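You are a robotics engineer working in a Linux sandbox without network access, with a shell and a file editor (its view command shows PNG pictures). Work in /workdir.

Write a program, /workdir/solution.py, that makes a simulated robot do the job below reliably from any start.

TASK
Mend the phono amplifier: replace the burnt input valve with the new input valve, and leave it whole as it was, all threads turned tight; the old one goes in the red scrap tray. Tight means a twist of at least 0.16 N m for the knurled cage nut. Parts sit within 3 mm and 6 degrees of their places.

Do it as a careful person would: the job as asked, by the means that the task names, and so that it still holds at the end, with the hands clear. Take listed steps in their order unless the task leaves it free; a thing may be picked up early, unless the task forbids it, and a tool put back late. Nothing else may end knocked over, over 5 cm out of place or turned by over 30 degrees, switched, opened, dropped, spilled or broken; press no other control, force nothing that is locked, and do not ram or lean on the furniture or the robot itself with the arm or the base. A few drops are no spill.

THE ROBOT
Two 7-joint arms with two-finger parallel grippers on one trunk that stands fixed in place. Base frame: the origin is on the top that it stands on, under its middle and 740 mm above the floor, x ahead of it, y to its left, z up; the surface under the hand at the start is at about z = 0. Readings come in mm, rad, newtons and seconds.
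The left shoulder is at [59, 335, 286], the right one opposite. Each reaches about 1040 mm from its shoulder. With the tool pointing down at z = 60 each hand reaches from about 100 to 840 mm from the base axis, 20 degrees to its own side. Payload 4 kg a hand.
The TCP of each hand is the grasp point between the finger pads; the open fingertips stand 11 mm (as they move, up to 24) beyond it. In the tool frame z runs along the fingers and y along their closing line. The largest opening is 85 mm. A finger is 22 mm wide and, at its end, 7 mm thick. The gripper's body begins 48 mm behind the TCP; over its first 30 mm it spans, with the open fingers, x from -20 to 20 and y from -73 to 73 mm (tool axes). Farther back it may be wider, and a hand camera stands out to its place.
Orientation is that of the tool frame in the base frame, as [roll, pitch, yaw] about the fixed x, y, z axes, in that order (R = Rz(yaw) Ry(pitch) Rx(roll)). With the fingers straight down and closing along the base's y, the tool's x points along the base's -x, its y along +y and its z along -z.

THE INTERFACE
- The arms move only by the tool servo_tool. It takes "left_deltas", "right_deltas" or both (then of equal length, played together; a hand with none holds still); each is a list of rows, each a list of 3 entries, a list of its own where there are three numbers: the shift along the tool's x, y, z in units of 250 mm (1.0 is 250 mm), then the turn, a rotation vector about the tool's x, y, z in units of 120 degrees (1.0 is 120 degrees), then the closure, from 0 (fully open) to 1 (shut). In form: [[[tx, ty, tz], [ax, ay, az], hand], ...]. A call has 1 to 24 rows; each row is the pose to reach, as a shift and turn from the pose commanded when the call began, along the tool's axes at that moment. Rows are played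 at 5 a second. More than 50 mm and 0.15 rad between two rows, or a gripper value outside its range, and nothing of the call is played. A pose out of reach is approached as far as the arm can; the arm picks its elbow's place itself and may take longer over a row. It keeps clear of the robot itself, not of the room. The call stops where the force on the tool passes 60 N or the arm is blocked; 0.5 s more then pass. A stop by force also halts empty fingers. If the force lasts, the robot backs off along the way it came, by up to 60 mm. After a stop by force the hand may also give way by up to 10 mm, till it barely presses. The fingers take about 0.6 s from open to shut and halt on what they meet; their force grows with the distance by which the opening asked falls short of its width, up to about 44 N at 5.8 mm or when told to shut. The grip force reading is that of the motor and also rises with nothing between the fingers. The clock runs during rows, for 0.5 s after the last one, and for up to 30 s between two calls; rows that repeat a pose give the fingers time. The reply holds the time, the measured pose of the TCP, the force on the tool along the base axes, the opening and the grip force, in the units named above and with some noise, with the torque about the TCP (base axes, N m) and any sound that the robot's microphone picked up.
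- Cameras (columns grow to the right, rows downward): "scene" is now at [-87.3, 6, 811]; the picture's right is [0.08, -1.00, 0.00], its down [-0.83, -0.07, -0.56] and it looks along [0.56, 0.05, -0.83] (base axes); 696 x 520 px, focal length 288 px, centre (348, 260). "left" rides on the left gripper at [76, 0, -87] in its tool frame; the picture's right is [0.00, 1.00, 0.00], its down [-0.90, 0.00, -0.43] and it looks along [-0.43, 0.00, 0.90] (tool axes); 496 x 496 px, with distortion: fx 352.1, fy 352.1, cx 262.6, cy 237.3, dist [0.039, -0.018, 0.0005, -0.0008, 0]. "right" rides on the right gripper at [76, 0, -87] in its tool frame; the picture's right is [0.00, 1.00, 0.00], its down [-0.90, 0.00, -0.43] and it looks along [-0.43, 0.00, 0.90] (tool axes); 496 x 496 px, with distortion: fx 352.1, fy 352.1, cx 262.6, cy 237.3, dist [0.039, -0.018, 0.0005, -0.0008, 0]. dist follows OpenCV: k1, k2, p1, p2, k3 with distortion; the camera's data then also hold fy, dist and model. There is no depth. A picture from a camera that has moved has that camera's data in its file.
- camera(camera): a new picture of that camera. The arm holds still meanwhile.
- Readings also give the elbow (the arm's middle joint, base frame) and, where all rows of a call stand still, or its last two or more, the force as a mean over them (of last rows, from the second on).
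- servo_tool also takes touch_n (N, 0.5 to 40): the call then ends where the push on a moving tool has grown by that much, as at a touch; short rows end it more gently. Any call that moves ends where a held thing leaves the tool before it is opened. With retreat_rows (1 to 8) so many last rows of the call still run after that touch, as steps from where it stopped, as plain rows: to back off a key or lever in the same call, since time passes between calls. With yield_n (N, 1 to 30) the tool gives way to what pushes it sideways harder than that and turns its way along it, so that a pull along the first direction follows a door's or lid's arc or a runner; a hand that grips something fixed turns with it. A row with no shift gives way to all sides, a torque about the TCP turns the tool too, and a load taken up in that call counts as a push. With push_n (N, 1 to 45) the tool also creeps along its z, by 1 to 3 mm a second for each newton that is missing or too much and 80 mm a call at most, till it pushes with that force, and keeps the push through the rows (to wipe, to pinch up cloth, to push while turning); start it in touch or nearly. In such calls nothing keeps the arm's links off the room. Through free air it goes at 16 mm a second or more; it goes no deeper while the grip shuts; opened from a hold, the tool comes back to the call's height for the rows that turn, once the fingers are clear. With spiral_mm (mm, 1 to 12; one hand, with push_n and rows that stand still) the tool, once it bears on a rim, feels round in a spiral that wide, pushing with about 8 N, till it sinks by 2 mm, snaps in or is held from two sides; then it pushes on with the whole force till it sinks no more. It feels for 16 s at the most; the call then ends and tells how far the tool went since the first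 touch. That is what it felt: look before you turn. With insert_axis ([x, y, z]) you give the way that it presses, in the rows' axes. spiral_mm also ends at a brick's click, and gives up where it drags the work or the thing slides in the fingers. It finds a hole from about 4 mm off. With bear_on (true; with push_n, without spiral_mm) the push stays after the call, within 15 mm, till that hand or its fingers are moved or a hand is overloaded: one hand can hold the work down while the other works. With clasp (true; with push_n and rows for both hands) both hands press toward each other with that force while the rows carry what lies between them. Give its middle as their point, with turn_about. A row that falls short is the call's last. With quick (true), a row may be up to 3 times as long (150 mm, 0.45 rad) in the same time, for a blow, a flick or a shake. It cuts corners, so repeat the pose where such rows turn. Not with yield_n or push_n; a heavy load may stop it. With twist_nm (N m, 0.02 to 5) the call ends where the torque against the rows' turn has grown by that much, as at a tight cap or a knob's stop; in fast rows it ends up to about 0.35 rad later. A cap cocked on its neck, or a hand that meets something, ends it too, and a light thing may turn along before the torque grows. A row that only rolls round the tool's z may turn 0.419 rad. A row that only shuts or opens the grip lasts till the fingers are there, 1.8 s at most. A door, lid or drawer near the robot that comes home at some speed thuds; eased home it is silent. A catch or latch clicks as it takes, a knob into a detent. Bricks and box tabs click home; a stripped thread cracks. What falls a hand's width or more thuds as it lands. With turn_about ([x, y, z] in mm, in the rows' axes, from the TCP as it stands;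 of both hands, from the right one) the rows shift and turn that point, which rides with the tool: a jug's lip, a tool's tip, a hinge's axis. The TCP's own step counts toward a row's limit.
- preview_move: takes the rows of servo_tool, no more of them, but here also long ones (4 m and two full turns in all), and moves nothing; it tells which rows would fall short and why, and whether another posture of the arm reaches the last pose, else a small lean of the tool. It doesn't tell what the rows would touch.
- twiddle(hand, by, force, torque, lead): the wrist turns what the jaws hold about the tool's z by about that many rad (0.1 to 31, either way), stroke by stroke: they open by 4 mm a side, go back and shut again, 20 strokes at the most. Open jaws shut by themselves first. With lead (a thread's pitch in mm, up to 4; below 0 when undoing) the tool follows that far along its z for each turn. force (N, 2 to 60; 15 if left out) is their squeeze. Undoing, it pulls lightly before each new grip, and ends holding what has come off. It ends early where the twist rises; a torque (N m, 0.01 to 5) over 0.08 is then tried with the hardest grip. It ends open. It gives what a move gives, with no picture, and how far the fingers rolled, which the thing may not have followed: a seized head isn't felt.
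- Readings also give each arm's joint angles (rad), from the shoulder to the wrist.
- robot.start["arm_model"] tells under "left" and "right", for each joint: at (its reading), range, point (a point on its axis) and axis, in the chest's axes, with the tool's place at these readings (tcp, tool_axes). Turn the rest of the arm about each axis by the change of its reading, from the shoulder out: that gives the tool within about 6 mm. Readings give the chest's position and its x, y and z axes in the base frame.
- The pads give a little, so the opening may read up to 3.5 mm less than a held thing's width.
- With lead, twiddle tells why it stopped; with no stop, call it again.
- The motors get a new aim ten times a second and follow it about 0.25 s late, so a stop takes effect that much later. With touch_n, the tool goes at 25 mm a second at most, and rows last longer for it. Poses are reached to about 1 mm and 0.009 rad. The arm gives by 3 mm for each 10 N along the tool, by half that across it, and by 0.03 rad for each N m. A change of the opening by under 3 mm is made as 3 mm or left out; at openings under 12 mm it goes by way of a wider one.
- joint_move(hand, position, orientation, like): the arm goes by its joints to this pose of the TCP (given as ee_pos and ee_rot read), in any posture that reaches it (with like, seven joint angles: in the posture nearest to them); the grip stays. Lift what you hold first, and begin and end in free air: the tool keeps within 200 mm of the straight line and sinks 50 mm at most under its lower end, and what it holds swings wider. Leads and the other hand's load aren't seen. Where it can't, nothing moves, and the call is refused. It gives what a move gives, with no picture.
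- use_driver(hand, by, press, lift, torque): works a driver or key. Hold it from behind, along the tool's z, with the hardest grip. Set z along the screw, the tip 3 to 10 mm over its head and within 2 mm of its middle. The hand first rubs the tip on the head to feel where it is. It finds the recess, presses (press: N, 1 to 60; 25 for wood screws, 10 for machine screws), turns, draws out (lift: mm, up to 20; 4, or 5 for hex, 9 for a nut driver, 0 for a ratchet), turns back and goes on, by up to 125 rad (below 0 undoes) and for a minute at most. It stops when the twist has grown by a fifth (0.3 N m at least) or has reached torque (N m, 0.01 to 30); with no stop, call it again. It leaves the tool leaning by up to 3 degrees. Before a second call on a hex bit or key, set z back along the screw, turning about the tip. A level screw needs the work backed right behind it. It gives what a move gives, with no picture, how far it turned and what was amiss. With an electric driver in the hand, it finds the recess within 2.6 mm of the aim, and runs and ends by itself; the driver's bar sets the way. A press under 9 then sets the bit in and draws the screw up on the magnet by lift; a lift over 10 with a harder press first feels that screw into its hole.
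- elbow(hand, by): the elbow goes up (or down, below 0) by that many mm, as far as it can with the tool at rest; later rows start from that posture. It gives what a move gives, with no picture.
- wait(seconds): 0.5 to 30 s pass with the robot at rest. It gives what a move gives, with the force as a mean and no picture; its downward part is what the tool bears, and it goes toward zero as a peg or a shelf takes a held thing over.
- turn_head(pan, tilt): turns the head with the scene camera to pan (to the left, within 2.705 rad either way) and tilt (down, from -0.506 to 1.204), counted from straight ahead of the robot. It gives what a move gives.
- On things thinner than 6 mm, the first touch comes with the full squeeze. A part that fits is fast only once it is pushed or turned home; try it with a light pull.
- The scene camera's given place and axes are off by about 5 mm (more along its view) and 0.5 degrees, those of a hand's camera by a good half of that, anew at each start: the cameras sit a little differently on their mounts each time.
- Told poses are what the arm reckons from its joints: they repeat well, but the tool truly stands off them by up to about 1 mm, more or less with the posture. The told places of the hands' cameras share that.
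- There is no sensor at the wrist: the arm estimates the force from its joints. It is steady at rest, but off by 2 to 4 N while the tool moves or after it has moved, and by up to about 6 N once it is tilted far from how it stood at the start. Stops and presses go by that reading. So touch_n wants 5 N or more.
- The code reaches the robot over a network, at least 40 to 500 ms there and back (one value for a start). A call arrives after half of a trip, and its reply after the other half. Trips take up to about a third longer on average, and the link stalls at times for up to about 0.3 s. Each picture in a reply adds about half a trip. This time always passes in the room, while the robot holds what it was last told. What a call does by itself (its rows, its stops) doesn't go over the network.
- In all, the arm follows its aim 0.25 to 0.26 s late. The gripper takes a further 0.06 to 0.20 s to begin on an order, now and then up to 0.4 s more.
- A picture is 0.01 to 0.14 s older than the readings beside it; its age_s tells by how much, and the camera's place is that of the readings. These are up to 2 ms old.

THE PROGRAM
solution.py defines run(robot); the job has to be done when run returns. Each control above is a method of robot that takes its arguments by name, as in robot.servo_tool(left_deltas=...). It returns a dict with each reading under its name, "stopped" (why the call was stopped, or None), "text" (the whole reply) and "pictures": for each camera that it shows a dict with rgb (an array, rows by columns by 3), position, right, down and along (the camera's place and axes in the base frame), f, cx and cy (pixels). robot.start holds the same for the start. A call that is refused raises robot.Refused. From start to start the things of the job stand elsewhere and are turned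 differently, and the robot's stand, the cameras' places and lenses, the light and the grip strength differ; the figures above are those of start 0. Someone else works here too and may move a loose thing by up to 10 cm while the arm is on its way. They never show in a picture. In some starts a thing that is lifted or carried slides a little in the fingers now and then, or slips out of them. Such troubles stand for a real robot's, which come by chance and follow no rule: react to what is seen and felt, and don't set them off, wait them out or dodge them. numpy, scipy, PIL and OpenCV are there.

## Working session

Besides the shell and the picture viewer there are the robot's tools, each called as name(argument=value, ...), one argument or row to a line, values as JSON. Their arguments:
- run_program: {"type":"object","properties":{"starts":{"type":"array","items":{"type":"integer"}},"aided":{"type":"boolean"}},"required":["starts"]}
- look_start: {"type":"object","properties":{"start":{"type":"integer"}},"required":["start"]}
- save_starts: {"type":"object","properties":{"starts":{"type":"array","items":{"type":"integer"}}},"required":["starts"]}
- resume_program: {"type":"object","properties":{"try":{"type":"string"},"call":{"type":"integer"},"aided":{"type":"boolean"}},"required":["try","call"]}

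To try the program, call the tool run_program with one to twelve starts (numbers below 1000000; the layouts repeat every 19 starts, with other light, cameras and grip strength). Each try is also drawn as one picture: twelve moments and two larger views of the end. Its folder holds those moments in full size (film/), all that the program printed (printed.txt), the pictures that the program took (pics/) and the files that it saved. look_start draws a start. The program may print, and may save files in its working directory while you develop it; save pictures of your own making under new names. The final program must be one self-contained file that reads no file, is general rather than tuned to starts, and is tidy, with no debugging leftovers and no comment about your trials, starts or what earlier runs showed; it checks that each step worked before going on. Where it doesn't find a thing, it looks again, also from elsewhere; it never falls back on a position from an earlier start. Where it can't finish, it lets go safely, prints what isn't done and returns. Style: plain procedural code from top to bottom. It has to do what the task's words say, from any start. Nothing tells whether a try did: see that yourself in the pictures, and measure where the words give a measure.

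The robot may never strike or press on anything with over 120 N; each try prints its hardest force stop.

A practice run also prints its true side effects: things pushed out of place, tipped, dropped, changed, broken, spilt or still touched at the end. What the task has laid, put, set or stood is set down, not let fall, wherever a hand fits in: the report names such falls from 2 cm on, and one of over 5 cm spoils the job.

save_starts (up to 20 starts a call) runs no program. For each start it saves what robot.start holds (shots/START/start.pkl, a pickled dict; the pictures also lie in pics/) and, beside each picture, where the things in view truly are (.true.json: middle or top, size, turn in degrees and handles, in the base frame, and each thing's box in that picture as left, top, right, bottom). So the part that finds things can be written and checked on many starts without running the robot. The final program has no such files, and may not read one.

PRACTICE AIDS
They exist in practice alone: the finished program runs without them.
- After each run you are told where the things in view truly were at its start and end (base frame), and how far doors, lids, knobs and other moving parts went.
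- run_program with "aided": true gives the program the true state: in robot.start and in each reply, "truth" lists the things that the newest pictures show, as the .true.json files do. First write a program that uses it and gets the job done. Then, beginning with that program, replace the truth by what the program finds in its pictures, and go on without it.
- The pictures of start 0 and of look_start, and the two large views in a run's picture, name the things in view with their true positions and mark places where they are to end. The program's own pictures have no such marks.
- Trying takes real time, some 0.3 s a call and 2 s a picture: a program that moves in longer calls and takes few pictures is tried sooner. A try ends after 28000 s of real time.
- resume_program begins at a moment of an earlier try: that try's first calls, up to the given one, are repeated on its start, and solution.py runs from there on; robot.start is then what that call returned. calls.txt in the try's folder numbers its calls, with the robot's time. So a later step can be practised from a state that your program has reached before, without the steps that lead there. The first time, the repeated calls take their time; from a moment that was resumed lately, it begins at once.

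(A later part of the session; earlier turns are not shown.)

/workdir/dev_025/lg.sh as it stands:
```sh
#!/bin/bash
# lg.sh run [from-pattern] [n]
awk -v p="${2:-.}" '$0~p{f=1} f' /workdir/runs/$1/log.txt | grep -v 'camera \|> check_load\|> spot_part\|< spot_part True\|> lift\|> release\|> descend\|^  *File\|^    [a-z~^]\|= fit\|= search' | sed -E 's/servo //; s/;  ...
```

run_program(
  starts=[69,70,71,72,73,74,75,76,77,78,79,80],
)

```text
start 69: the program ran to its end; ended at 1119 s after 438 calls; force stops 0; side effects: none; picture: runs/032_start69/film.png
truly, at the start (base frame, mm): phono amplifier chassis middle [459.0, -60.0, 74.0], turned 168.0 degrees; valve retainer bar middle [464.0, -39.0, 119.0], turned 168.0 degrees; valve cage middle [464.0, -39.0, 93.0], turned 168.0 degrees; output valve middle [464.0, -39.0, 87.0], turned 168.0 degrees; output valve middle [415.0, -28.0, 87.0], turned 168.0 degrees; new input valve middle [431.0, 134.0, 21.0], turned 160.0 degrees; valve shield middle [512.0, -49.0, 85.0], turned 168.0 degrees; knurled cage nut middle [549.0, -58.0, 134.0], turned 168.0 degrees; knurled cage nut middle [378.0, -20.0, 134.0], turned 168.0 degrees; red scrap tray top [208.0, 166.0, 15.0], turned 133.0 degrees; phono amplifier leaflet middle [221.0, -249.0, 133.0], turned 135.0 degrees; beige work board middle [396.0, -14.0, 10.0], turned 133.0 degrees; scrap tray middle [208.0, 166.0, 25.0], turned 133.0 degrees; band t-shirt middle [537.0, -534.0, 39.0], its own corners (two of the hem, then the upper outer ends) [[511.0, -597.0, 1.0], [513.0, -528.0, 1.0], [618.0, -475.0, 1.0], [580.0, -549.0, 1.0]], the middle of its top edge [564.0, -535.0, 73.0], 15% lying open
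truly, at the end (base frame, mm): phono amplifier chassis middle [458.0, -61.0, 74.0], turned 168.0 degrees; valve cage middle [463.0, -40.0, 93.0], turned 168.0 degrees; new input valve middle [512.0, -50.0, 81.0], turned -131.0 degrees; knurled cage nut middle [549.0, -58.0, 134.0], turned -85.0 degrees; knurled cage nut middle [377.0, -20.0, 134.0], turned -26.0 degrees; burnt input valve middle [212.0, 170.0, 25.0], turned 95.0 degrees; red scrap tray top [208.0, 166.0, 15.0], turned 133.0 degrees; band t-shirt middle [537.0, -534.0, 39.0], its own corners (two of the hem, then the upper outer ends) [[511.0, -597.0, 1.0], [513.0, -528.0, 1.0], [618.0, -475.0, 1.0], [580.0, -549.0, 1.0]], the middle of its top edge [564.0, -535.0, 73.0], 15% lying open
The job is done.

start 70: the program ran to its end; ended at 1100 s after 443 calls; force stops 0; side effects: none; picture: runs/032_start70/film.png
truly, at the start (base frame, mm): phono amplifier chassis middle [381.0, -66.0, 74.0], turned 112.0 degrees; valve retainer bar middle [401.0, -58.0, 119.0], turned 112.0 degrees; valve cage middle [401.0, -58.0, 93.0], turned 112.0 degrees; output valve middle [401.0, -58.0, 87.0], turned 112.0 degrees; output valve middle [383.0, -11.0, 87.0], turned 112.0 degrees; new input valve middle [236.0, 103.0, 21.0], turned -4.0 degrees; valve shield middle [420.0, -104.0, 85.0], turned 112.0 degrees; knurled cage nut middle [434.0, -139.0, 134.0], turned 112.0 degrees; knurled cage nut middle [369.0, 24.0, 134.0], turned 112.0 degrees; burnt input valve middle [420.0, -104.0, 81.0], turned 112.0 degrees; red scrap tray top [166.0, 180.0, 15.0], turned 135.0 degrees; phono amplifier leaflet middle [185.0, -215.0, 133.0], turned 137.0 degrees; beige work board middle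 [361.0, 7.0, 10.0], turned 135.0 degrees; scrap tray middle [166.0, 180.0, 25.0], turned 135.0 degrees
truly, at the end (base frame, mm): phono amplifier chassis middle [380.0, -66.0, 74.0], turned 112.0 degrees; valve cage middle [400.0, -57.0, 93.0], turned 112.0 degrees; output valve middle [382.0, -11.0, 87.0], turned 112.0 degrees; valve shield middle [419.0, -104.0, 85.0], turned 113.0 degrees; knurled cage nut middle [433.0, -139.0, 134.0], turned -99.0 degrees; knurled cage nut middle [367.0, 24.0, 134.0], turned -130.0 degrees; burnt input valve middle [154.0, 182.0, 25.0], turned 93.0 degrees; red scrap tray top [166.0, 180.0, 15.0], turned 135.0 degrees; band t-shirt middle [537.0, -534.0, 39.0], its own corners (two of the hem, then the upper outer ends) [[511.0, -597.0, 1.0], [513.0, -528.0, 1.0], [618.0, -475.0, 1.0], [580.0, -549.0, 1.0]], the middle of its top edge [564.0, -535.0, 73.0], 15% lying open
The job is done.

start 71: the program ran to its end; ended at 1045 s after 438 calls; force stops 0; side effects: none; picture: runs/032_start71/film.png
truly, at the start (base frame, mm): phono amplifier chassis middle [343.0, -121.0, 74.0], turned 8.0 degrees; valve retainer bar middle [346.0, -143.0, 119.0], turned 8.0 degrees; valve cage middle [346.0, -143.0, 93.0], turned 8.0 degrees; output valve middle [346.0, -143.0, 87.0], turned 8.0 degrees; output valve middle [396.0, -136.0, 87.0], turned 8.0 degrees; new input valve middle [604.0, -96.0, 10.0], turned 128.0 degrees; valve shield middle [297.0, -150.0, 85.0], turned 8.0 degrees; knurled cage nut middle [259.0, -155.0, 134.0], turned 8.0 degrees; knurled cage nut middle [433.0, -131.0, 134.0], turned 8.0 degrees; burnt input valve middle [297.0, -150.0, 81.0], turned 8.0 degrees; red scrap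 tray top [601.0, 177.0, 15.0], turned 45.0 degrees; scrap tray middle [601.0, 177.0, 25.0], turned 45.0 degrees; beige work board middle [427.0, -17.0, 10.0], turned 45.0 degrees; phono amplifier leaflet middle [293.0, 271.0, 133.0], turned 39.0 degrees
truly, at the end (base frame, mm): phono amplifier chassis middle [343.0, -121.0, 74.0], turned 8.0 degrees; valve retainer bar middle [346.0, -143.0, 119.0], turned 8.0 degrees; valve cage middle [346.0, -143.0, 93.0], turned 8.0 degrees; output valve middle [346.0, -143.0, 87.0], turned 8.0 degrees; output valve middle [396.0, -136.0, 87.0], turned 8.0 degrees; new input valve middle [297.0, -150.0, 81.0], turned -61.0 degrees; valve shield middle [297.0, -150.0, 85.0], turned 7.0 degrees; knurled cage nut middle [259.0, -155.0, 134.0], turned -57.0 degrees; knurled cage nut middle [433.0, -131.0, 134.0], turned 82.0 degrees; burnt input valve middle [606.0, 183.0, 25.0], turned 136.0 degrees; red scrap tray top [601.0, 177.0, 15.0], turned 45.0 degrees; postal scale middle [113.0, 792.0, 139.0], turned 135.0 degrees; cd mailer middle [14.0, 580.0, 138.0], turned 135.0 degrees
The job is done.

start 72: the program ran to its end; ended at 1094 s after 428 calls; force stops 0; side effects: none; picture: runs/032_start72/film.png
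truly, at the start (base frame, mm): phono amplifier chassis middle [395.0, -80.0, 74.0], turned 12.0 degrees; valve retainer bar middle [400.0, -102.0, 119.0], turned 12.0 degrees; valve cage middle [400.0, -102.0, 93.0], turned 12.0 degrees; output valve middle [399.0, -102.0, 87.0], turned 12.0 degrees; output valve middle [448.0, -91.0, 87.0], turned 12.0 degrees; new input valve middle [657.0, -44.0, 10.0], turned 159.0 degrees; valve shield middle [350.0, -112.0, 85.0], turned 12.0 degrees; knurled cage nut middle [313.0, -119.0, 134.0], turned 12.0 degrees; knurled cage nut middle [485.0, -84.0, 134.0], turned 12.0 degrees; red scrap tray top [594.0, 179.0, 15.0], turned 46.0 degrees; phono amplifier leaflet middle [285.0, 278.0, 133.0], turned 41.0 degrees; beige work board middle [425.0, -20.0, 10.0], turned 46.0 degrees; scrap tray middle [594.0, 179.0, 25.0], turned 46.0 degrees
truly, at the end (base frame, mm): phono amplifier chassis middle [394.0, -80.0, 74.0], turned 12.0 degrees; valve cage middle [399.0, -101.0, 93.0], turned 11.0 degrees; new input valve middle [350.0, -111.0, 81.0], turned -151.0 degrees; valve shield middle [350.0, -111.0, 85.0], turned 11.0 degrees; knurled cage nut middle [313.0, -119.0, 134.0], turned -54.0 degrees; knurled cage nut middle [485.0, -84.0, 134.0], turned -27.0 degrees; burnt input valve middle [593.0, 178.0, 25.0], turned 137.0 degrees; red scrap tray top [594.0, 179.0, 15.0], turned 46.0 degrees; postal scale middle [113.0, 792.0, 139.0], turned 135.0 degrees; cd mailer middle [14.0, 580.0, 138.0], turned 135.0 degrees
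The job is done.

start 73: the program ran to its end; ended at 1459 s after 586 calls; force stops 0; side effects: none; picture: runs/032_start73/film.png
truly, at the start (base frame, mm): phono amplifier chassis middle [455.0, -86.0, 74.0], turned 39.0 degrees; valve retainer bar middle [469.0, -103.0, 119.0], turned 39.0 degrees; valve cage middle [469.0, -103.0, 93.0], turned 39.0 degrees; output valve middle [469.0, -103.0, 87.0], turned 39.0 degrees; output valve middle [508.0, -71.0, 87.0], turned 39.0 degrees; new input valve middle [686.0, 17.0, 21.0], turned -149.0 degrees; valve shield middle [430.0, -134.0, 85.0], turned 39.0 degrees; knurled cage nut middle [400.0, -158.0, 134.0], turned 39.0 degrees; knurled cage nut middle [537.0, -47.0, 134.0], turned 39.0 degrees; burnt input valve middle [430.0, -134.0, 81.0], turned 39.0 degrees; red scrap tray top [607.0, 176.0, 15.0], turned 46.0 degrees; phono amplifier leaflet middle [268.0, 248.0, 133.0], turned 53.0 degrees; scrap tray middle [607.0, 176.0, 25.0], turned 46.0 degrees; beige work board middle [438.0, -21.0, 10.0], turned 46.0 degrees
truly, at the end (base frame, mm): phono amplifier chassis middle [454.0, -85.0, 74.0], turned 39.0 degrees; valve retainer bar middle [467.0, -103.0, 119.0], turned 39.0 degrees; valve cage middle [469.0, -103.0, 93.0], turned 39.0 degrees; output valve middle [468.0, -103.0, 87.0], turned 39.0 degrees; new input valve middle [429.0, -134.0, 81.0], turned 67.0 degrees; valve shield middle [429.0, -134.0, 85.0], turned 38.0 degrees; knurled cage nut middle [399.0, -157.0, 134.0], turned -23.0 degrees; knurled cage nut middle [537.0, -48.0, 134.0], turned -53.0 degrees; burnt input valve middle [606.0, 172.0, 25.0], turned 166.0 degrees; red scrap tray top [607.0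, 176.0, 15.0], turned 46.0 degrees; postal scale middle [113.0, 792.0, 139.0], turned 135.0 degrees; cd mailer middle [14.0, 580.0, 138.0], turned 135.0 degrees
Trying again: the first nut has left the fingers
Trying again: the first nut has left the fingers
Trying again: the first nut has left the fingers
The job is done.

start 74: the program ran to its end; ended at 1128 s after 427 calls; force stops 0; side effects: none; picture: runs/032_start74/film.png
truly, at the start (base frame, mm): phono amplifier chassis middle [461.0, -64.0, 74.0], turned 55.0 degrees; valve retainer bar middle [479.0, -76.0, 119.0], turned 55.0 degrees; valve cage middle [479.0, -76.0, 93.0], turned 55.0 degrees; output valve middle [479.0, -76.0, 87.0], turned 55.0 degrees; output valve middle [507.0, -35.0, 87.0], turned 55.0 degrees; new input valve middle [629.0, 89.0, 21.0], turned 89.0 degrees; valve shield middle [451.0, -117.0, 85.0], turned 55.0 degrees; knurled cage nut middle [429.0, -148.0, 134.0], turned 55.0 degrees; knurled cage nut middle [529.0, -4.0, 134.0], turned 55.0 degrees; red scrap tray top [596.0, 172.0, 15.0], turned 47.0 degrees; phono amplifier leaflet middle [229.0, 243.0, 133.0], turned 42.0 degrees; beige work board middle [429.0, -27.0, 10.0], turned 47.0 degrees
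truly, at the end (base frame, mm): phono amplifier chassis middle [460.0, -64.0, 74.0], turned 55.0 degrees; valve retainer bar middle [479.0, -77.0, 119.0], turned 55.0 degrees; valve cage middle [478.0, -77.0, 93.0], turned 55.0 degrees; output valve middle [479.0, -77.0, 87.0], turned 55.0 degrees; output valve middle [507.0, -35.0, 87.0], turned 55.0 degrees; new input valve middle [450.0, -118.0, 81.0], turned 133.0 degrees; valve shield middle [450.0, -118.0, 85.0], turned 59.0 degrees; knurled cage nut middle [429.0, -149.0, 134.0], turned 65.0 degrees; knurled cage nut middle [529.0, -4.0, 134.0], turned 65.0 degrees; burnt input valve middle [590.0, 182.0, 25.0], turned 137.0 degrees; red scrap tray top [596.0, 172.0, 15.0], turned 47.0 degrees; cd mailer middle [14.0, 580.0, 138.0], turned 135.0 degrees
The job is done.

start 75: the program ran to its end; ended at 1147 s after 451 calls; force stops 0; side effects: none; picture: runs/032_start75/film.png
truly, at the start (base frame, mm): phono amplifier chassis middle [287.0, -113.0, 74.0], turned 65.0 degrees; valve retainer bar middle [306.0, -123.0, 119.0], turned 65.0 degrees; valve cage middle [306.0, -123.0, 93.0], turned 65.0 degrees; output valve middle [307.0, -123.0, 87.0], turned 65.0 degrees; output valve middle [328.0, -77.0, 87.0], turned 65.0 degrees; new input valve middle [477.0, 14.0, 21.0], turned -59.0 degrees; valve shield middle [285.0, -168.0, 85.0], turned 65.0 degrees; knurled cage nut middle [269.0, -202.0, 134.0], turned 65.0 degrees; knurled cage nut middle [344.0, -43.0, 134.0], turned 65.0 degrees; burnt input valve middle [285.0, -168.0, 81.0], turned 65.0 degrees; red scrap tray top [610.0, 174.0, 15.0], turned 44.0 degrees; scrap tray middle [610.0, 174.0, 25.0], turned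 44.0 degrees; beige work board middle [434.0, -18.0, 10.0], turned 44.0 degrees; phono amplifier leaflet middle [214.0, 204.0, 133.0], turned 35.0 degrees
truly, at the end (base frame, mm): phono amplifier chassis middle [286.0, -113.0, 74.0], turned 64.0 degrees; valve retainer bar middle [306.0, -123.0, 119.0], turned 64.0 degrees; valve cage middle [306.0, -123.0, 93.0], turned 64.0 degrees; output valve middle [306.0, -123.0, 87.0], turned 64.0 degrees; output valve middle [327.0, -78.0, 87.0], turned 64.0 degrees; new input valve middle [284.0, -168.0, 81.0], turned -68.0 degrees; valve shield middle [284.0, -168.0, 85.0], turned 76.0 degrees; knurled cage nut middle [267.0, -202.0, 134.0], turned 74.0 degrees; knurled cage nut middle [344.0, -44.0, 134.0], turned -4.0 degrees; burnt input valve middle [623.0, 165.0, 25.0], turned -43.0 degrees; red scrap tray top [610.0, 174.0, 15.0], turned 44.0 degrees; postal scale middle [113.0, 792.0, 139.0], turned 135.0 degrees; cd mailer middle [14.0, 580.0, 138.0], turned 135.0 degrees
Trying again: the first nut isn't where it was
The job is done.

start 76: the program ran to its end; ended at 1133 s after 424 calls; force stops 0; side effects: none; picture: runs/032_start76/film.png
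truly, at the start (base frame, mm): phono amplifier chassis middle [448.0, -60.0, 74.0], turned 63.0 degrees; valve retainer bar middle [468.0, -70.0, 119.0], turned 63.0 degrees; valve cage middle [468.0, -70.0, 93.0], turned 63.0 degrees; output valve middle [468.0, -70.0, 87.0], turned 63.0 degrees; output valve middle [491.0, -26.0, 87.0], turned 63.0 degrees; new input valve middle [574.0, 62.0, 21.0], turned 63.0 degrees; valve shield middle [445.0, -115.0, 85.0], turned 63.0 degrees; knurled cage nut middle [427.0, -148.0, 134.0], turned 63.0 degrees; knurled cage nut middle [508.0, 8.0, 134.0], turned 63.0 degrees; burnt input valve middle [445.0, -115.0, 81.0], turned 63.0 degrees; red scrap tray top [606.0, 166.0, 15.0], turned 44.0 degrees; phono amplifier leaflet middle [296.0, 240.0, 133.0], turned 44.0 degrees; beige work board middle [429.0, -25.0, 10.0], turned 44.0 degrees; scrap tray middle [606.0, 166.0, 25.0], turned 44.0 degrees
truly, at the end (base frame, mm): phono amplifier chassis middle [448.0, -60.0, 74.0], turned 63.0 degrees; valve cage middle [468.0, -70.0, 93.0], turned 63.0 degrees; new input valve middle [445.0, -115.0, 81.0], turned -86.0 degrees; valve shield middle [444.0, -115.0, 85.0], turned 62.0 degrees; knurled cage nut middle [427.0, -149.0, 134.0], turned 64.0 degrees; knurled cage nut middle [508.0, 8.0, 134.0], turned 17.0 degrees; burnt input valve middle [604.0, 168.0, 25.0], turned 130.0 degrees; red scrap tray top [606.0, 167.0, 15.0], turned 44.0 degrees; postal scale middle [113.0, 792.0, 139.0], turned 135.0 degrees; cd mailer middle [14.0, 580.0, 138.0], turned 135.0 degrees
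The job is done.

start 77: the program ran to its end; ended at 1369 s after 530 calls; force stops 0; side effects: none; picture: runs/032_start77/film.png
truly, at the start (base frame, mm): phono amplifier chassis middle [460.0, -13.0, 74.0], turned 52.0 degrees; valve retainer bar middle [478.0, -27.0, 119.0], turned 52.0 degrees; valve cage middle [478.0, -27.0, 93.0], turned 52.0 degrees; output valve middle [477.0, -27.0, 87.0], turned 52.0 degrees; output valve middle [508.0, 12.0, 87.0], turned 52.0 degrees; new input valve middle [305.0, -73.0, 21.0], turned -163.0 degrees; valve shield middle [447.0, -66.0, 85.0], turned 52.0 degrees; knurled cage nut middle [423.0, -96.0, 134.0], turned 52.0 degrees; knurled cage nut middle [532.0, 42.0, 134.0], turned 52.0 degrees; burnt input valve middle [447.0, -66.0, 81.0], turned 52.0 degrees; red scrap tray top [599.0, 173.0, 15.0], turned 44.0 degrees; phono amplifier leaflet middle [273.0, 266.0, 133.0], turned 51.0 degrees; beige work board middle [422.0, -18.0, 10.0], turned 44.0 degrees
truly, at the end (base frame, mm): phono amplifier chassis middle [460.0, -13.0, 74.0], turned 52.0 degrees; valve retainer bar middle [478.0, -28.0, 119.0], turned 52.0 degrees; valve cage middle [478.0, -27.0, 93.0], turned 52.0 degrees; valve shield middle [447.0, -66.0, 85.0], turned 50.0 degrees; knurled cage nut middle [423.0, -96.0, 134.0], turned -29.0 degrees; knurled cage nut middle [532.0, 42.0, 134.0], turned -74.0 degrees; burnt input valve middle [595.0, 177.0, 25.0], turned 171.0 degrees; red scrap tray top [599.0, 173.0, 15.0], turned 44.0 degrees; postal scale middle [113.0, 792.0, 139.0], turned 135.0 degrees; cd mailer middle [14.0, 580.0, 138.0], turned 135.0 degrees
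Trying again: the second nut has left the fingers
Trying again: the first nut has left the fingers
The job is done.

start 78: the program ran to its end; ended at 1070 s after 420 calls; force stops 0; side effects: none; picture: runs/032_start78/film.png
truly, at the start (base frame, mm): phono amplifier chassis middle [301.0, -133.0, 74.0], turned 8.0 degrees; valve retainer bar middle [304.0, -155.0, 119.0], turned 8.0 degrees; valve cage middle [304.0, -155.0, 93.0], turned 8.0 degrees; output valve middle [304.0, -155.0, 87.0], turned 8.0 degrees; output valve middle [354.0, -148.0, 87.0], turned 8.0 degrees; new input valve middle [501.0, -75.0, 21.0], turned 173.0 degrees; valve shield middle [255.0, -162.0, 85.0], turned 8.0 degrees; knurled cage nut middle [217.0, -168.0, 134.0], turned 8.0 degrees; knurled cage nut middle [391.0, -142.0, 134.0], turned 8.0 degrees; burnt input valve middle [255.0, -162.0, 81.0], turned 8.0 degrees; red scrap tray top [611.0, 173.0, 15.0], turned 46.0 degrees; phono amplifier leaflet middle [200.0, 203.0, 133.0], turned 48.0 degrees; beige work board middle [440.0, -23.0, 10.0], turned 46.0 degrees; scrap tray middle [611.0, 173.0, 25.0], turned 46.0 degrees
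truly, at the end (base frame, mm): phono amplifier chassis middle [301.0, -134.0, 74.0], turned 8.0 degrees; valve retainer bar middle [305.0, -156.0, 119.0], turned 8.0 degrees; valve cage middle [304.0, -156.0, 93.0], turned 8.0 degrees; output valve middle [304.0, -155.0, 87.0], turned 8.0 degrees; output valve middle [354.0, -148.0, 87.0], turned 8.0 degrees; valve shield middle [255.0, -163.0, 85.0], turned 8.0 degrees; knurled cage nut middle [217.0, -168.0, 134.0], turned -34.0 degrees; knurled cage nut middle [391.0, -143.0, 134.0], turned -122.0 degrees; burnt input valve middle [611.0, 187.0, 25.0], turned 148.0 degrees; red scrap tray top [611.0, 173.0, 15.0], turned 46.0 degrees; postal scale middle [113.0, 792.0, 139.0], turned 135.0 degrees; cd mailer middle [14.0, 580.0, 138.0], turned 135.0 degrees
The job is done.

start 79: the program ran to its end; ended at 1065 s after 438 calls; force stops 0; side effects: none; picture: runs/032_start79/film.png
truly, at the start (base frame, mm): phono amplifier chassis middle [526.0, 35.0, 74.0], turned 89.0 degrees; valve retainer bar middle [548.0, 35.0, 119.0], turned 89.0 degrees; valve cage middle [548.0, 35.0, 93.0], turned 89.0 degrees; output valve middle [548.0, 35.0, 87.0], turned 89.0 degrees; output valve middle [549.0, 85.0, 87.0], turned 89.0 degrees; new input valve middle [570.0, 198.0, 21.0], turned -60.0 degrees; valve shield middle [547.0, -15.0, 85.0], turned 89.0 degrees; knurled cage nut middle [546.0, -53.0, 134.0], turned 89.0 degrees; knurled cage nut middle [549.0, 123.0, 134.0], turned 89.0 degrees; red scrap tray top [515.0, 346.0, 15.0], turned 90.0 degrees; phono amplifier leaflet middle [219.0, -6.0, 133.0], turned 88.0 degrees; scrap tray middle [515.0, 346.0, 25.0], turned 90.0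 degrees; beige work board middle [530.0, 86.0, 10.0], turned 90.0 degrees
truly, at the end (base frame, mm): phono amplifier chassis middle [525.0, 35.0, 74.0], turned 89.0 degrees; valve retainer bar middle [548.0, 34.0, 119.0], turned 89.0 degrees; valve cage middle [547.0, 35.0, 93.0], turned 89.0 degrees; valve shield middle [546.0, -15.0, 85.0], turned 89.0 degrees; knurled cage nut middle [545.0, -53.0, 134.0], turned 126.0 degrees; knurled cage nut middle [549.0, 123.0, 134.0], turned -43.0 degrees; burnt input valve middle [530.0, 362.0, 25.0], turned 0.0 degrees; red scrap tray top [515.0, 346.0, 15.0], turned 90.0 degrees; synth lead middle [279.0, 625.0, 3.0]; synth lead middle [279.0, 543.0, 3.0]; synth lead plug middle [387.0, 564.0, 7.0], turned 90.0 degrees; synth lead plug middle [387.0, 646.0, 7.0], turned 90.0 degrees; band t-shirt middle [252.0, -407.0, 39.0], its own corners (two of the hem, then the upper outer ends) [[189.0, -433.0, 1.0], [239.0, -386.0, 1.0], [351.0, -423.0, 1.0], [272.0, -448.0, 1.0]], the middle of its top edge [270.0, -427.0, 73.0], 15% lying open; synth lead plug middle [433.0, 608.0, 7.0], turned 90.0 degrees; synth lead plug middle [433.0, 526.0, 7.0], turned 90.0 degrees
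Trying again: the first nut has left the fingers
The job is done.

start 80: the program ran to its end; ended at 1189 s after 435 calls; force stops 0; side effects: none; picture: runs/032_start80/film.png
truly, at the start (base frame, mm): phono amplifier chassis middle [458.0, -110.0, 74.0], turned 165.0 degrees; valve retainer bar middle [464.0, -89.0, 119.0], turned 165.0 degrees; valve cage middle [464.0, -89.0, 93.0], turned 165.0 degrees; output valve middle [464.0, -89.0, 87.0], turned 165.0 degrees; output valve middle [416.0, -77.0, 87.0], turned 165.0 degrees; new input valve middle [544.0, 15.0, 21.0], turned 42.0 degrees; valve shield middle [512.0, -102.0, 85.0], turned 165.0 degrees; knurled cage nut middle [549.0, -111.0, 134.0], turned 165.0 degrees; knurled cage nut middle [379.0, -67.0, 134.0], turned 165.0 degrees; red scrap tray top [220.0, 158.0, 15.0], turned 134.0 degrees; phono amplifier leaflet middle [185.0, -208.0, 133.0], turned 130.0 degrees; beige work board middle [413.0, -17.0, 10.0], turned 134.0 degrees; scrap tray middle [220.0, 158.0, 25.0], turned 134.0 degrees
truly, at the end (base frame, mm): phono amplifier chassis middle [459.0, -111.0, 74.0], turned 165.0 degrees; valve retainer bar middle [464.0, -90.0, 119.0], turned 166.0 degrees; valve cage middle [465.0, -90.0, 93.0], turned 165.0 degrees; output valve middle [464.0, -90.0, 87.0], turned 165.0 degrees; output valve middle [416.0, -77.0, 87.0], turned 165.0 degrees; new input valve middle [512.0, -102.0, 81.0], turned -178.0 degrees; knurled cage nut middle [549.0, -112.0, 134.0], turned 97.0 degrees; knurled cage nut middle [379.0, -68.0, 134.0], turned -144.0 degrees; burnt input valve middle [214.0, 163.0, 25.0], turned 75.0 degrees; red scrap tray top [220.0, 158.0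, 15.0], turned 135.0 degrees; band t-shirt middle [537.0, -534.0, 39.0], its own corners (two of the hem, then the upper outer ends) [[511.0, -597.0, 1.0], [513.0, -528.0, 1.0], [618.0, -475.0, 1.0], [580.0, -549.0, 1.0]], the middle of its top edge [564.0, -535.0, 73.0], 15% lying open
The job is done.
```

```bash
cd /workdir; ls; ls dev; wc -l dev/p*.py; cat dev/build.sh; cat dev/lg.sh; ls tries 2>/dev/null | tail -5
```

```text
__pycache__
dev
dev_025
dev_029
pics
runs
shots
solution.py
start0
summ.py
build.sh
cal.pkl
cal0.pkl
cal2.pkl
dbg.py
e1.py
e2.py
e3.py
ed.py
hooks.py
lg.sh
lib0.py
mont.py
off.py
old
p1_motion.py
p2_vision.py
p3_models.py
p4_world.py
p5_job.py
pic.py
plan.py
res.py
t1.py
t10.py
t11.py
t12.py
t13.py
t14.py
t15.py
t16.py
t17.py
t18.py
t19.py
t2.py
t20.py
t21.py
t22.py
t23.py
t24.py
t25.py
t26.py
t27.py
t3.py
t30.py
t31.py
t32.py
t33.py
t34.py
t4.py
t40.py
t41.py
t5.py
t50.py
t51.py
t52.py
t53.py
t54.py
t55.py
t56.py
t57.py
t58.py
t59.py
t6.py
t60.py
t61.py
t62.py
t7.py
t8.py
t9.py
tr.py
xb.sh
  218 dev/p1_motion.py
  264 dev/p2_vision.py
  147 dev/p3_models.py
  629 dev/p4_world.py
  473 dev/p5_job.py
   20 dev/pic.py
   50 dev/plan.py
 1801 total
#!/bin/bash
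cd /workdir/dev; cat p1_motion.py p2_vision.py p3_models.py p4_world.py p5_job.py > ../solution.py; [ "$1" = final ] || cat hooks.py >> ../solution.py; python -m py_compile ../solution.py
#!/bin/bash
# lg.sh run [from-pattern] [n]
awk -v p="${2:-.}" '$0~p{f=1} f' /workdir/runs/$1/log.txt | grep -v "${X:-NOTHING}" | grep -v 'camera \|> check_load\|> spot_part\|< spot_part True\|> lift\|> release\|> descend\|^  *File\|^    [a-z~^]\|= fit\|= search' | sed -E 's/servo //; s/; the commanded pose now[^"]*//; s/stopped in row/stop/; s/\((right|left) hand\): the force on the tool changed by as much as was asked/touch/; s/-0\.0([^0-9])/0\1/g; s/, /,/g; s/\.0([],])/\1/g' | cut -c1-${W:-230} | head -${3:-150}
```

```bash
cd /workdir; ls runs | tail -8; ls runs/032; cat dev/p1_motion.py
```

```text
032_start73
032_start74
032_start75
032_start76
032_start77
032_start78
032_start79
032_start80
import cv2
import numpy as np
from scipy import ndimage
from scipy.spatial.transform import Rotation

HANDS = ("left", "right")
SHOULDER = {"left": np.array([59.0, 335.0, 286.0]), "right": np.array([59.0, -335.0, 286.0])}
UPPER_ARM, FOREARM, WRIST_TO_TCP = 421.0, 314.0, 309.0
FULL_WIDTH = 85.3
FLIP = np.diag([-1.0, 1.0, -1.0, 1.0])
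EYE = np.eye(4)
state = {}


class Trouble(Exception):
    """A step went wrong in a way that a fresh look and another attempt may mend."""


def frame(x=0.0, y=0.0, z=0.0, yaw=0.0, pitch=0.0, roll=0.0):
    (cy, cp, cr), (sy, sp, sr) = np.cos([yaw, pitch, roll]), np.sin([yaw, pitch, roll])
    return np.array([[cy * cp, cy * sp * sr - sy * cr, cy * sp * cr + sy * sr, x],
                     [sy * cp, sy * sp * sr + cy * cr, sy * sp * cr - cy * sr, y],
                     [-sp, cp * sr, cp * cr, z],
                     [0.0, 0.0, 0.0, 1.0]])


def unframe(T):
    return np.array([*T[:3, 3], np.arctan2(T[1, 0], T[0, 0]), -np.arcsin(np.clip(T[2, 0], -1, 1)),
                     np.arctan2(T[2, 1], T[2, 2])])


def pose_at(place):
    """The tool pose for a place: x, y, z, the heading, and the lean from straight down about the base's x and y."""
    T = frame(*place[:4]) @ FLIP
    T[:3, :3] = cv2.Rodrigues(np.array([place[4], place[5], 0.0]))[0] @ T[:3, :3]
    return T


def place_of(T):
    lean = np.array([T[1, 2], -T[0, 2]]) / np.sinc(np.arccos(np.clip(-T[2, 2], -1, 1)) / np.pi)
    level = cv2.Rodrigues(np.array([*-lean, 0.0]))[0] @ T[:3, :3]
    return np.array([*T[:3, 3], np.arctan2(-level[1, 0], -level[0, 0]), *lean])


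def apply(T, points):
    return np.asarray(points, float) @ T[:3, :3].T + T[:3, 3]


def inverse(T):
    return np.linalg.inv(T)


def raised(T, height):
    return frame(z=height) @ T


def at_height(T, z):
    return raised(T, z - T[2, 3])


def wrap(angle):
    return (angle + np.pi) % (2 * np.pi) - np.pi


def gap(A, B):
    """Distance and angle between two poses."""
    cosine = (np.trace(A[:3, :3].T @ B[:3, :3]) - 1) / 2
    return np.linalg.norm(A[:3, 3] - B[:3, 3]), np.arccos(np.clip(cosine, -1, 1))


def call(control, **arguments):
    reply = getattr(state["robot"], control)(**arguments)
    note_readings(reply)
    return reply


def note_readings(reply):
    state["reading"].update(reply)
    state["snapped"] |= "heard: snap" in reply.get("text", "")
    for hand in HANDS:
        if f"{hand}_ee_pos" in reply:
            roll, pitch, yaw = reply[f"{hand}_ee_rot"]
            state["tool"][hand] = frame(*reply[f"{hand}_ee_pos"], yaw, pitch, roll)


def reading(hand, name):
    return state["reading"][f"{hand}_{name}"]


def tool(hand):
    return state["tool"][hand]


def wrist_reach(hand, T):
    return T[:3, 3] - WRIST_TO_TCP * T[:3, 2] - SHOULDER[hand]


def bearing_of(hand, T):
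    reach = wrist_reach(hand, T)
    return np.arctan2(reach[1], reach[0])


def posture(hand, T):
    """With the elbow on top: the shoulder-to-wrist distance, the wrist's bend down and aside, and the tool's roll."""
    along, reach, bearing = T[:3, 2], wrist_reach(hand, T), bearing_of(hand, T)
    span = np.linalg.norm(reach)
    bend = np.arccos(np.clip((span ** 2 + FOREARM ** 2 - UPPER_ARM ** 2) / (2 * span * FOREARM), -1, 1))
    slope = np.arcsin(reach[2] / span) - bend
    fore = np.array([np.cos(slope) * np.cos(bearing), np.cos(slope) * np.sin(bearing), np.sin(slope)])
    hinge = np.array([-np.sin(bearing), np.cos(bearing), 0.0])
    pivot = np.cross(fore, along)
    twist = np.arctan2(np.cross(hinge, pivot) @ fore, hinge @ pivot)
    down, aside = np.arccos(np.clip(fore @ along, -1, 1)) * np.array([np.cos(twist), np.sin(twist)])
    roll = np.arctan2(pivot @ T[:3, 0], -pivot @ T[:3, 1]) - twist + np.arctan2(aside, max(down, 0.25))
    return span, down, aside, wrap(roll)


def elbow_rise(hand, T):
    """The upper arm's angle over the level, with the elbow on top."""
    reach = wrist_reach(hand, T)
    span = np.linalg.norm(reach)
    return np.arcsin(reach[2] / span) + np.arccos(
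        np.clip((span ** 2 + UPPER_ARM ** 2 - FOREARM ** 2) / (2 * span * UPPER_ARM), -1, 1))


def ease(hand, T):
    """How far a pose is from the arm's limits and from the bench: below 0 out of reach, 1 comfortable."""
    span, down, aside, roll = posture(hand, T)
    shoulder, reach = SHOULDER[hand][:2], wrist_reach(hand, T)[:2]
    off_trunk = np.linalg.norm(shoulder + reach * np.clip(-shoulder @ reach / (reach @ reach), 0, 1))
    return min(1.0, (span - 265) / 60, (724 - span) / 70, (1.95 - np.hypot(down, aside)) / 0.3, (down + 0.9) / 0.3,
               (0.4 + max(down, 0) - abs(aside)) / 0.3, (2.6 - abs(roll)) / 0.8, (off_trunk - 130) / 60,
               (elbow_rise(hand, T) * np.cos(roll / 2) - 0.28) / 0.25)


def within_reach(hand, T, height):
    """The height nearest to the given one that the tool reaches straight over or under this pose."""
    reach = wrist_reach(hand, T)
    limits = T[2, 3] - reach[2] + np.sqrt(np.maximum(np.array([275.0, 718.0]) ** 2 - reach[:2] @ reach[:2], 0))
    return float(np.clip(height, *limits))


def wrist_roll(hand):
    """The last joint's angle, counted anticlockwise from above for a tool that points down."""
    model = state["robot"].start["arm_model"][hand]
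    return -np.sign(np.dot(model["axis"][6], model["tool_axes"][2])) * reading(hand, "joint angles")[6]


def tip_reach(width):
    """How far the fingertips stand beyond the TCP at an opening."""
    return float(np.interp(width, [0, 20, 30, 40, 54, 60, 85], [24.3, 24.2, 23.5, 22.4, 20.2, 18.9, 11.0]))


def play(hand, steps, widths=None, **options):
    """Plays poses given in the tool's present frame, with the opening asked for each."""
    widths = widths or [state["asked"][hand]] * len(steps)
    rows = [[(D[:3, 3] / 250).tolist(), (Rotation.from_matrix(D[:3, :3]).as_rotvec() / np.radians(120)).tolist(),
             float(np.clip(1 - width / FULL_WIDTH, 0, 1))] for D, width in zip(steps, widths)]
    state["asked"][hand] = widths[-1]
    return call("servo_tool", **{f"{hand}_deltas": rows}, **options)


def set_jaws(hand, width):
    play(hand, [EYE], [width])
    return reading(hand, "width")


def between(a, b, stride):
    """Evenly spaced places from a to b that are short enough for rows."""
    count = int(max(np.linalg.norm((b - a)[:3]) / stride, (abs(b[3] - a[3]) + np.linalg.norm((b - a)[4:])) / 0.13)) + 1
    return [a + (b - a) * (i + 1) / count for i in range(count)]


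def ends_of(hand, goal):
    """The tool's place and the goal's, with the turn taken the way round that the wrist allows."""
    here = tool(hand)
    a, b = place_of(here), place_of(goal)
    expected = posture(hand, goal)[3] - wrist_roll(hand) + wrap(bearing_of(hand, goal) - bearing_of(hand, here))
    if gap(here, goal)[0] < 150 and gap(here, goal)[1] < 0.3:
        expected = 0.0
    b[3] = a[3] + expected + wrap(b[3] - a[3] - expected)
    return a, b


def follow(hand, places, **options):
    """Plays a list of places in as many calls as it takes; the reply is that of the last call."""
    for first in range(0, len(places), 24):
        poses = [pose_at(place) for place in places[first:first + 24]]
        reply = play(hand, [inverse(tool(hand)) @ pose for pose in poses], **options)
        distance, angle = gap(tool(hand), poses[-1])
        if reply["stopped"] or distance > 8 or angle > 0.02:
            break
    return reply


def move(hand, goal, stride=40.0, **options):
    return follow(hand, between(*ends_of(hand, goal), stride), **options)


def shift(hand, vector, stride=40.0, **options):
    return move(hand, frame(*vector) @ tool(hand), stride, **options)


def swing(hand, goal):
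    """Goes to a nearby pose in free air by the joints, which brings the elbow back on top."""
    if ease(hand, goal) < -0.3:
        return move(hand, goal)
    side, place = 1 if hand == "left" else -1, unframe(goal)
    span, down, _, roll = posture(hand, goal)
    bend = np.arccos(np.clip((span ** 2 - UPPER_ARM ** 2 - FOREARM ** 2) / (2 * UPPER_ARM * FOREARM), -1, 1))
    angles = np.array([-side * bearing_of(hand, goal), np.pi / 2 - elbow_rise(hand, goal), 0, bend, 0, down, -side * roll])
    try:
        return call("joint_move", hand=hand, position=place[:3].tolist(), orientation=place[:2:-1].tolist(),
                    like=angles.tolist())
    except state["robot"].Refused:
        return move(hand, goal)

ls: cannot access 'runs/032': No such file or directory
```

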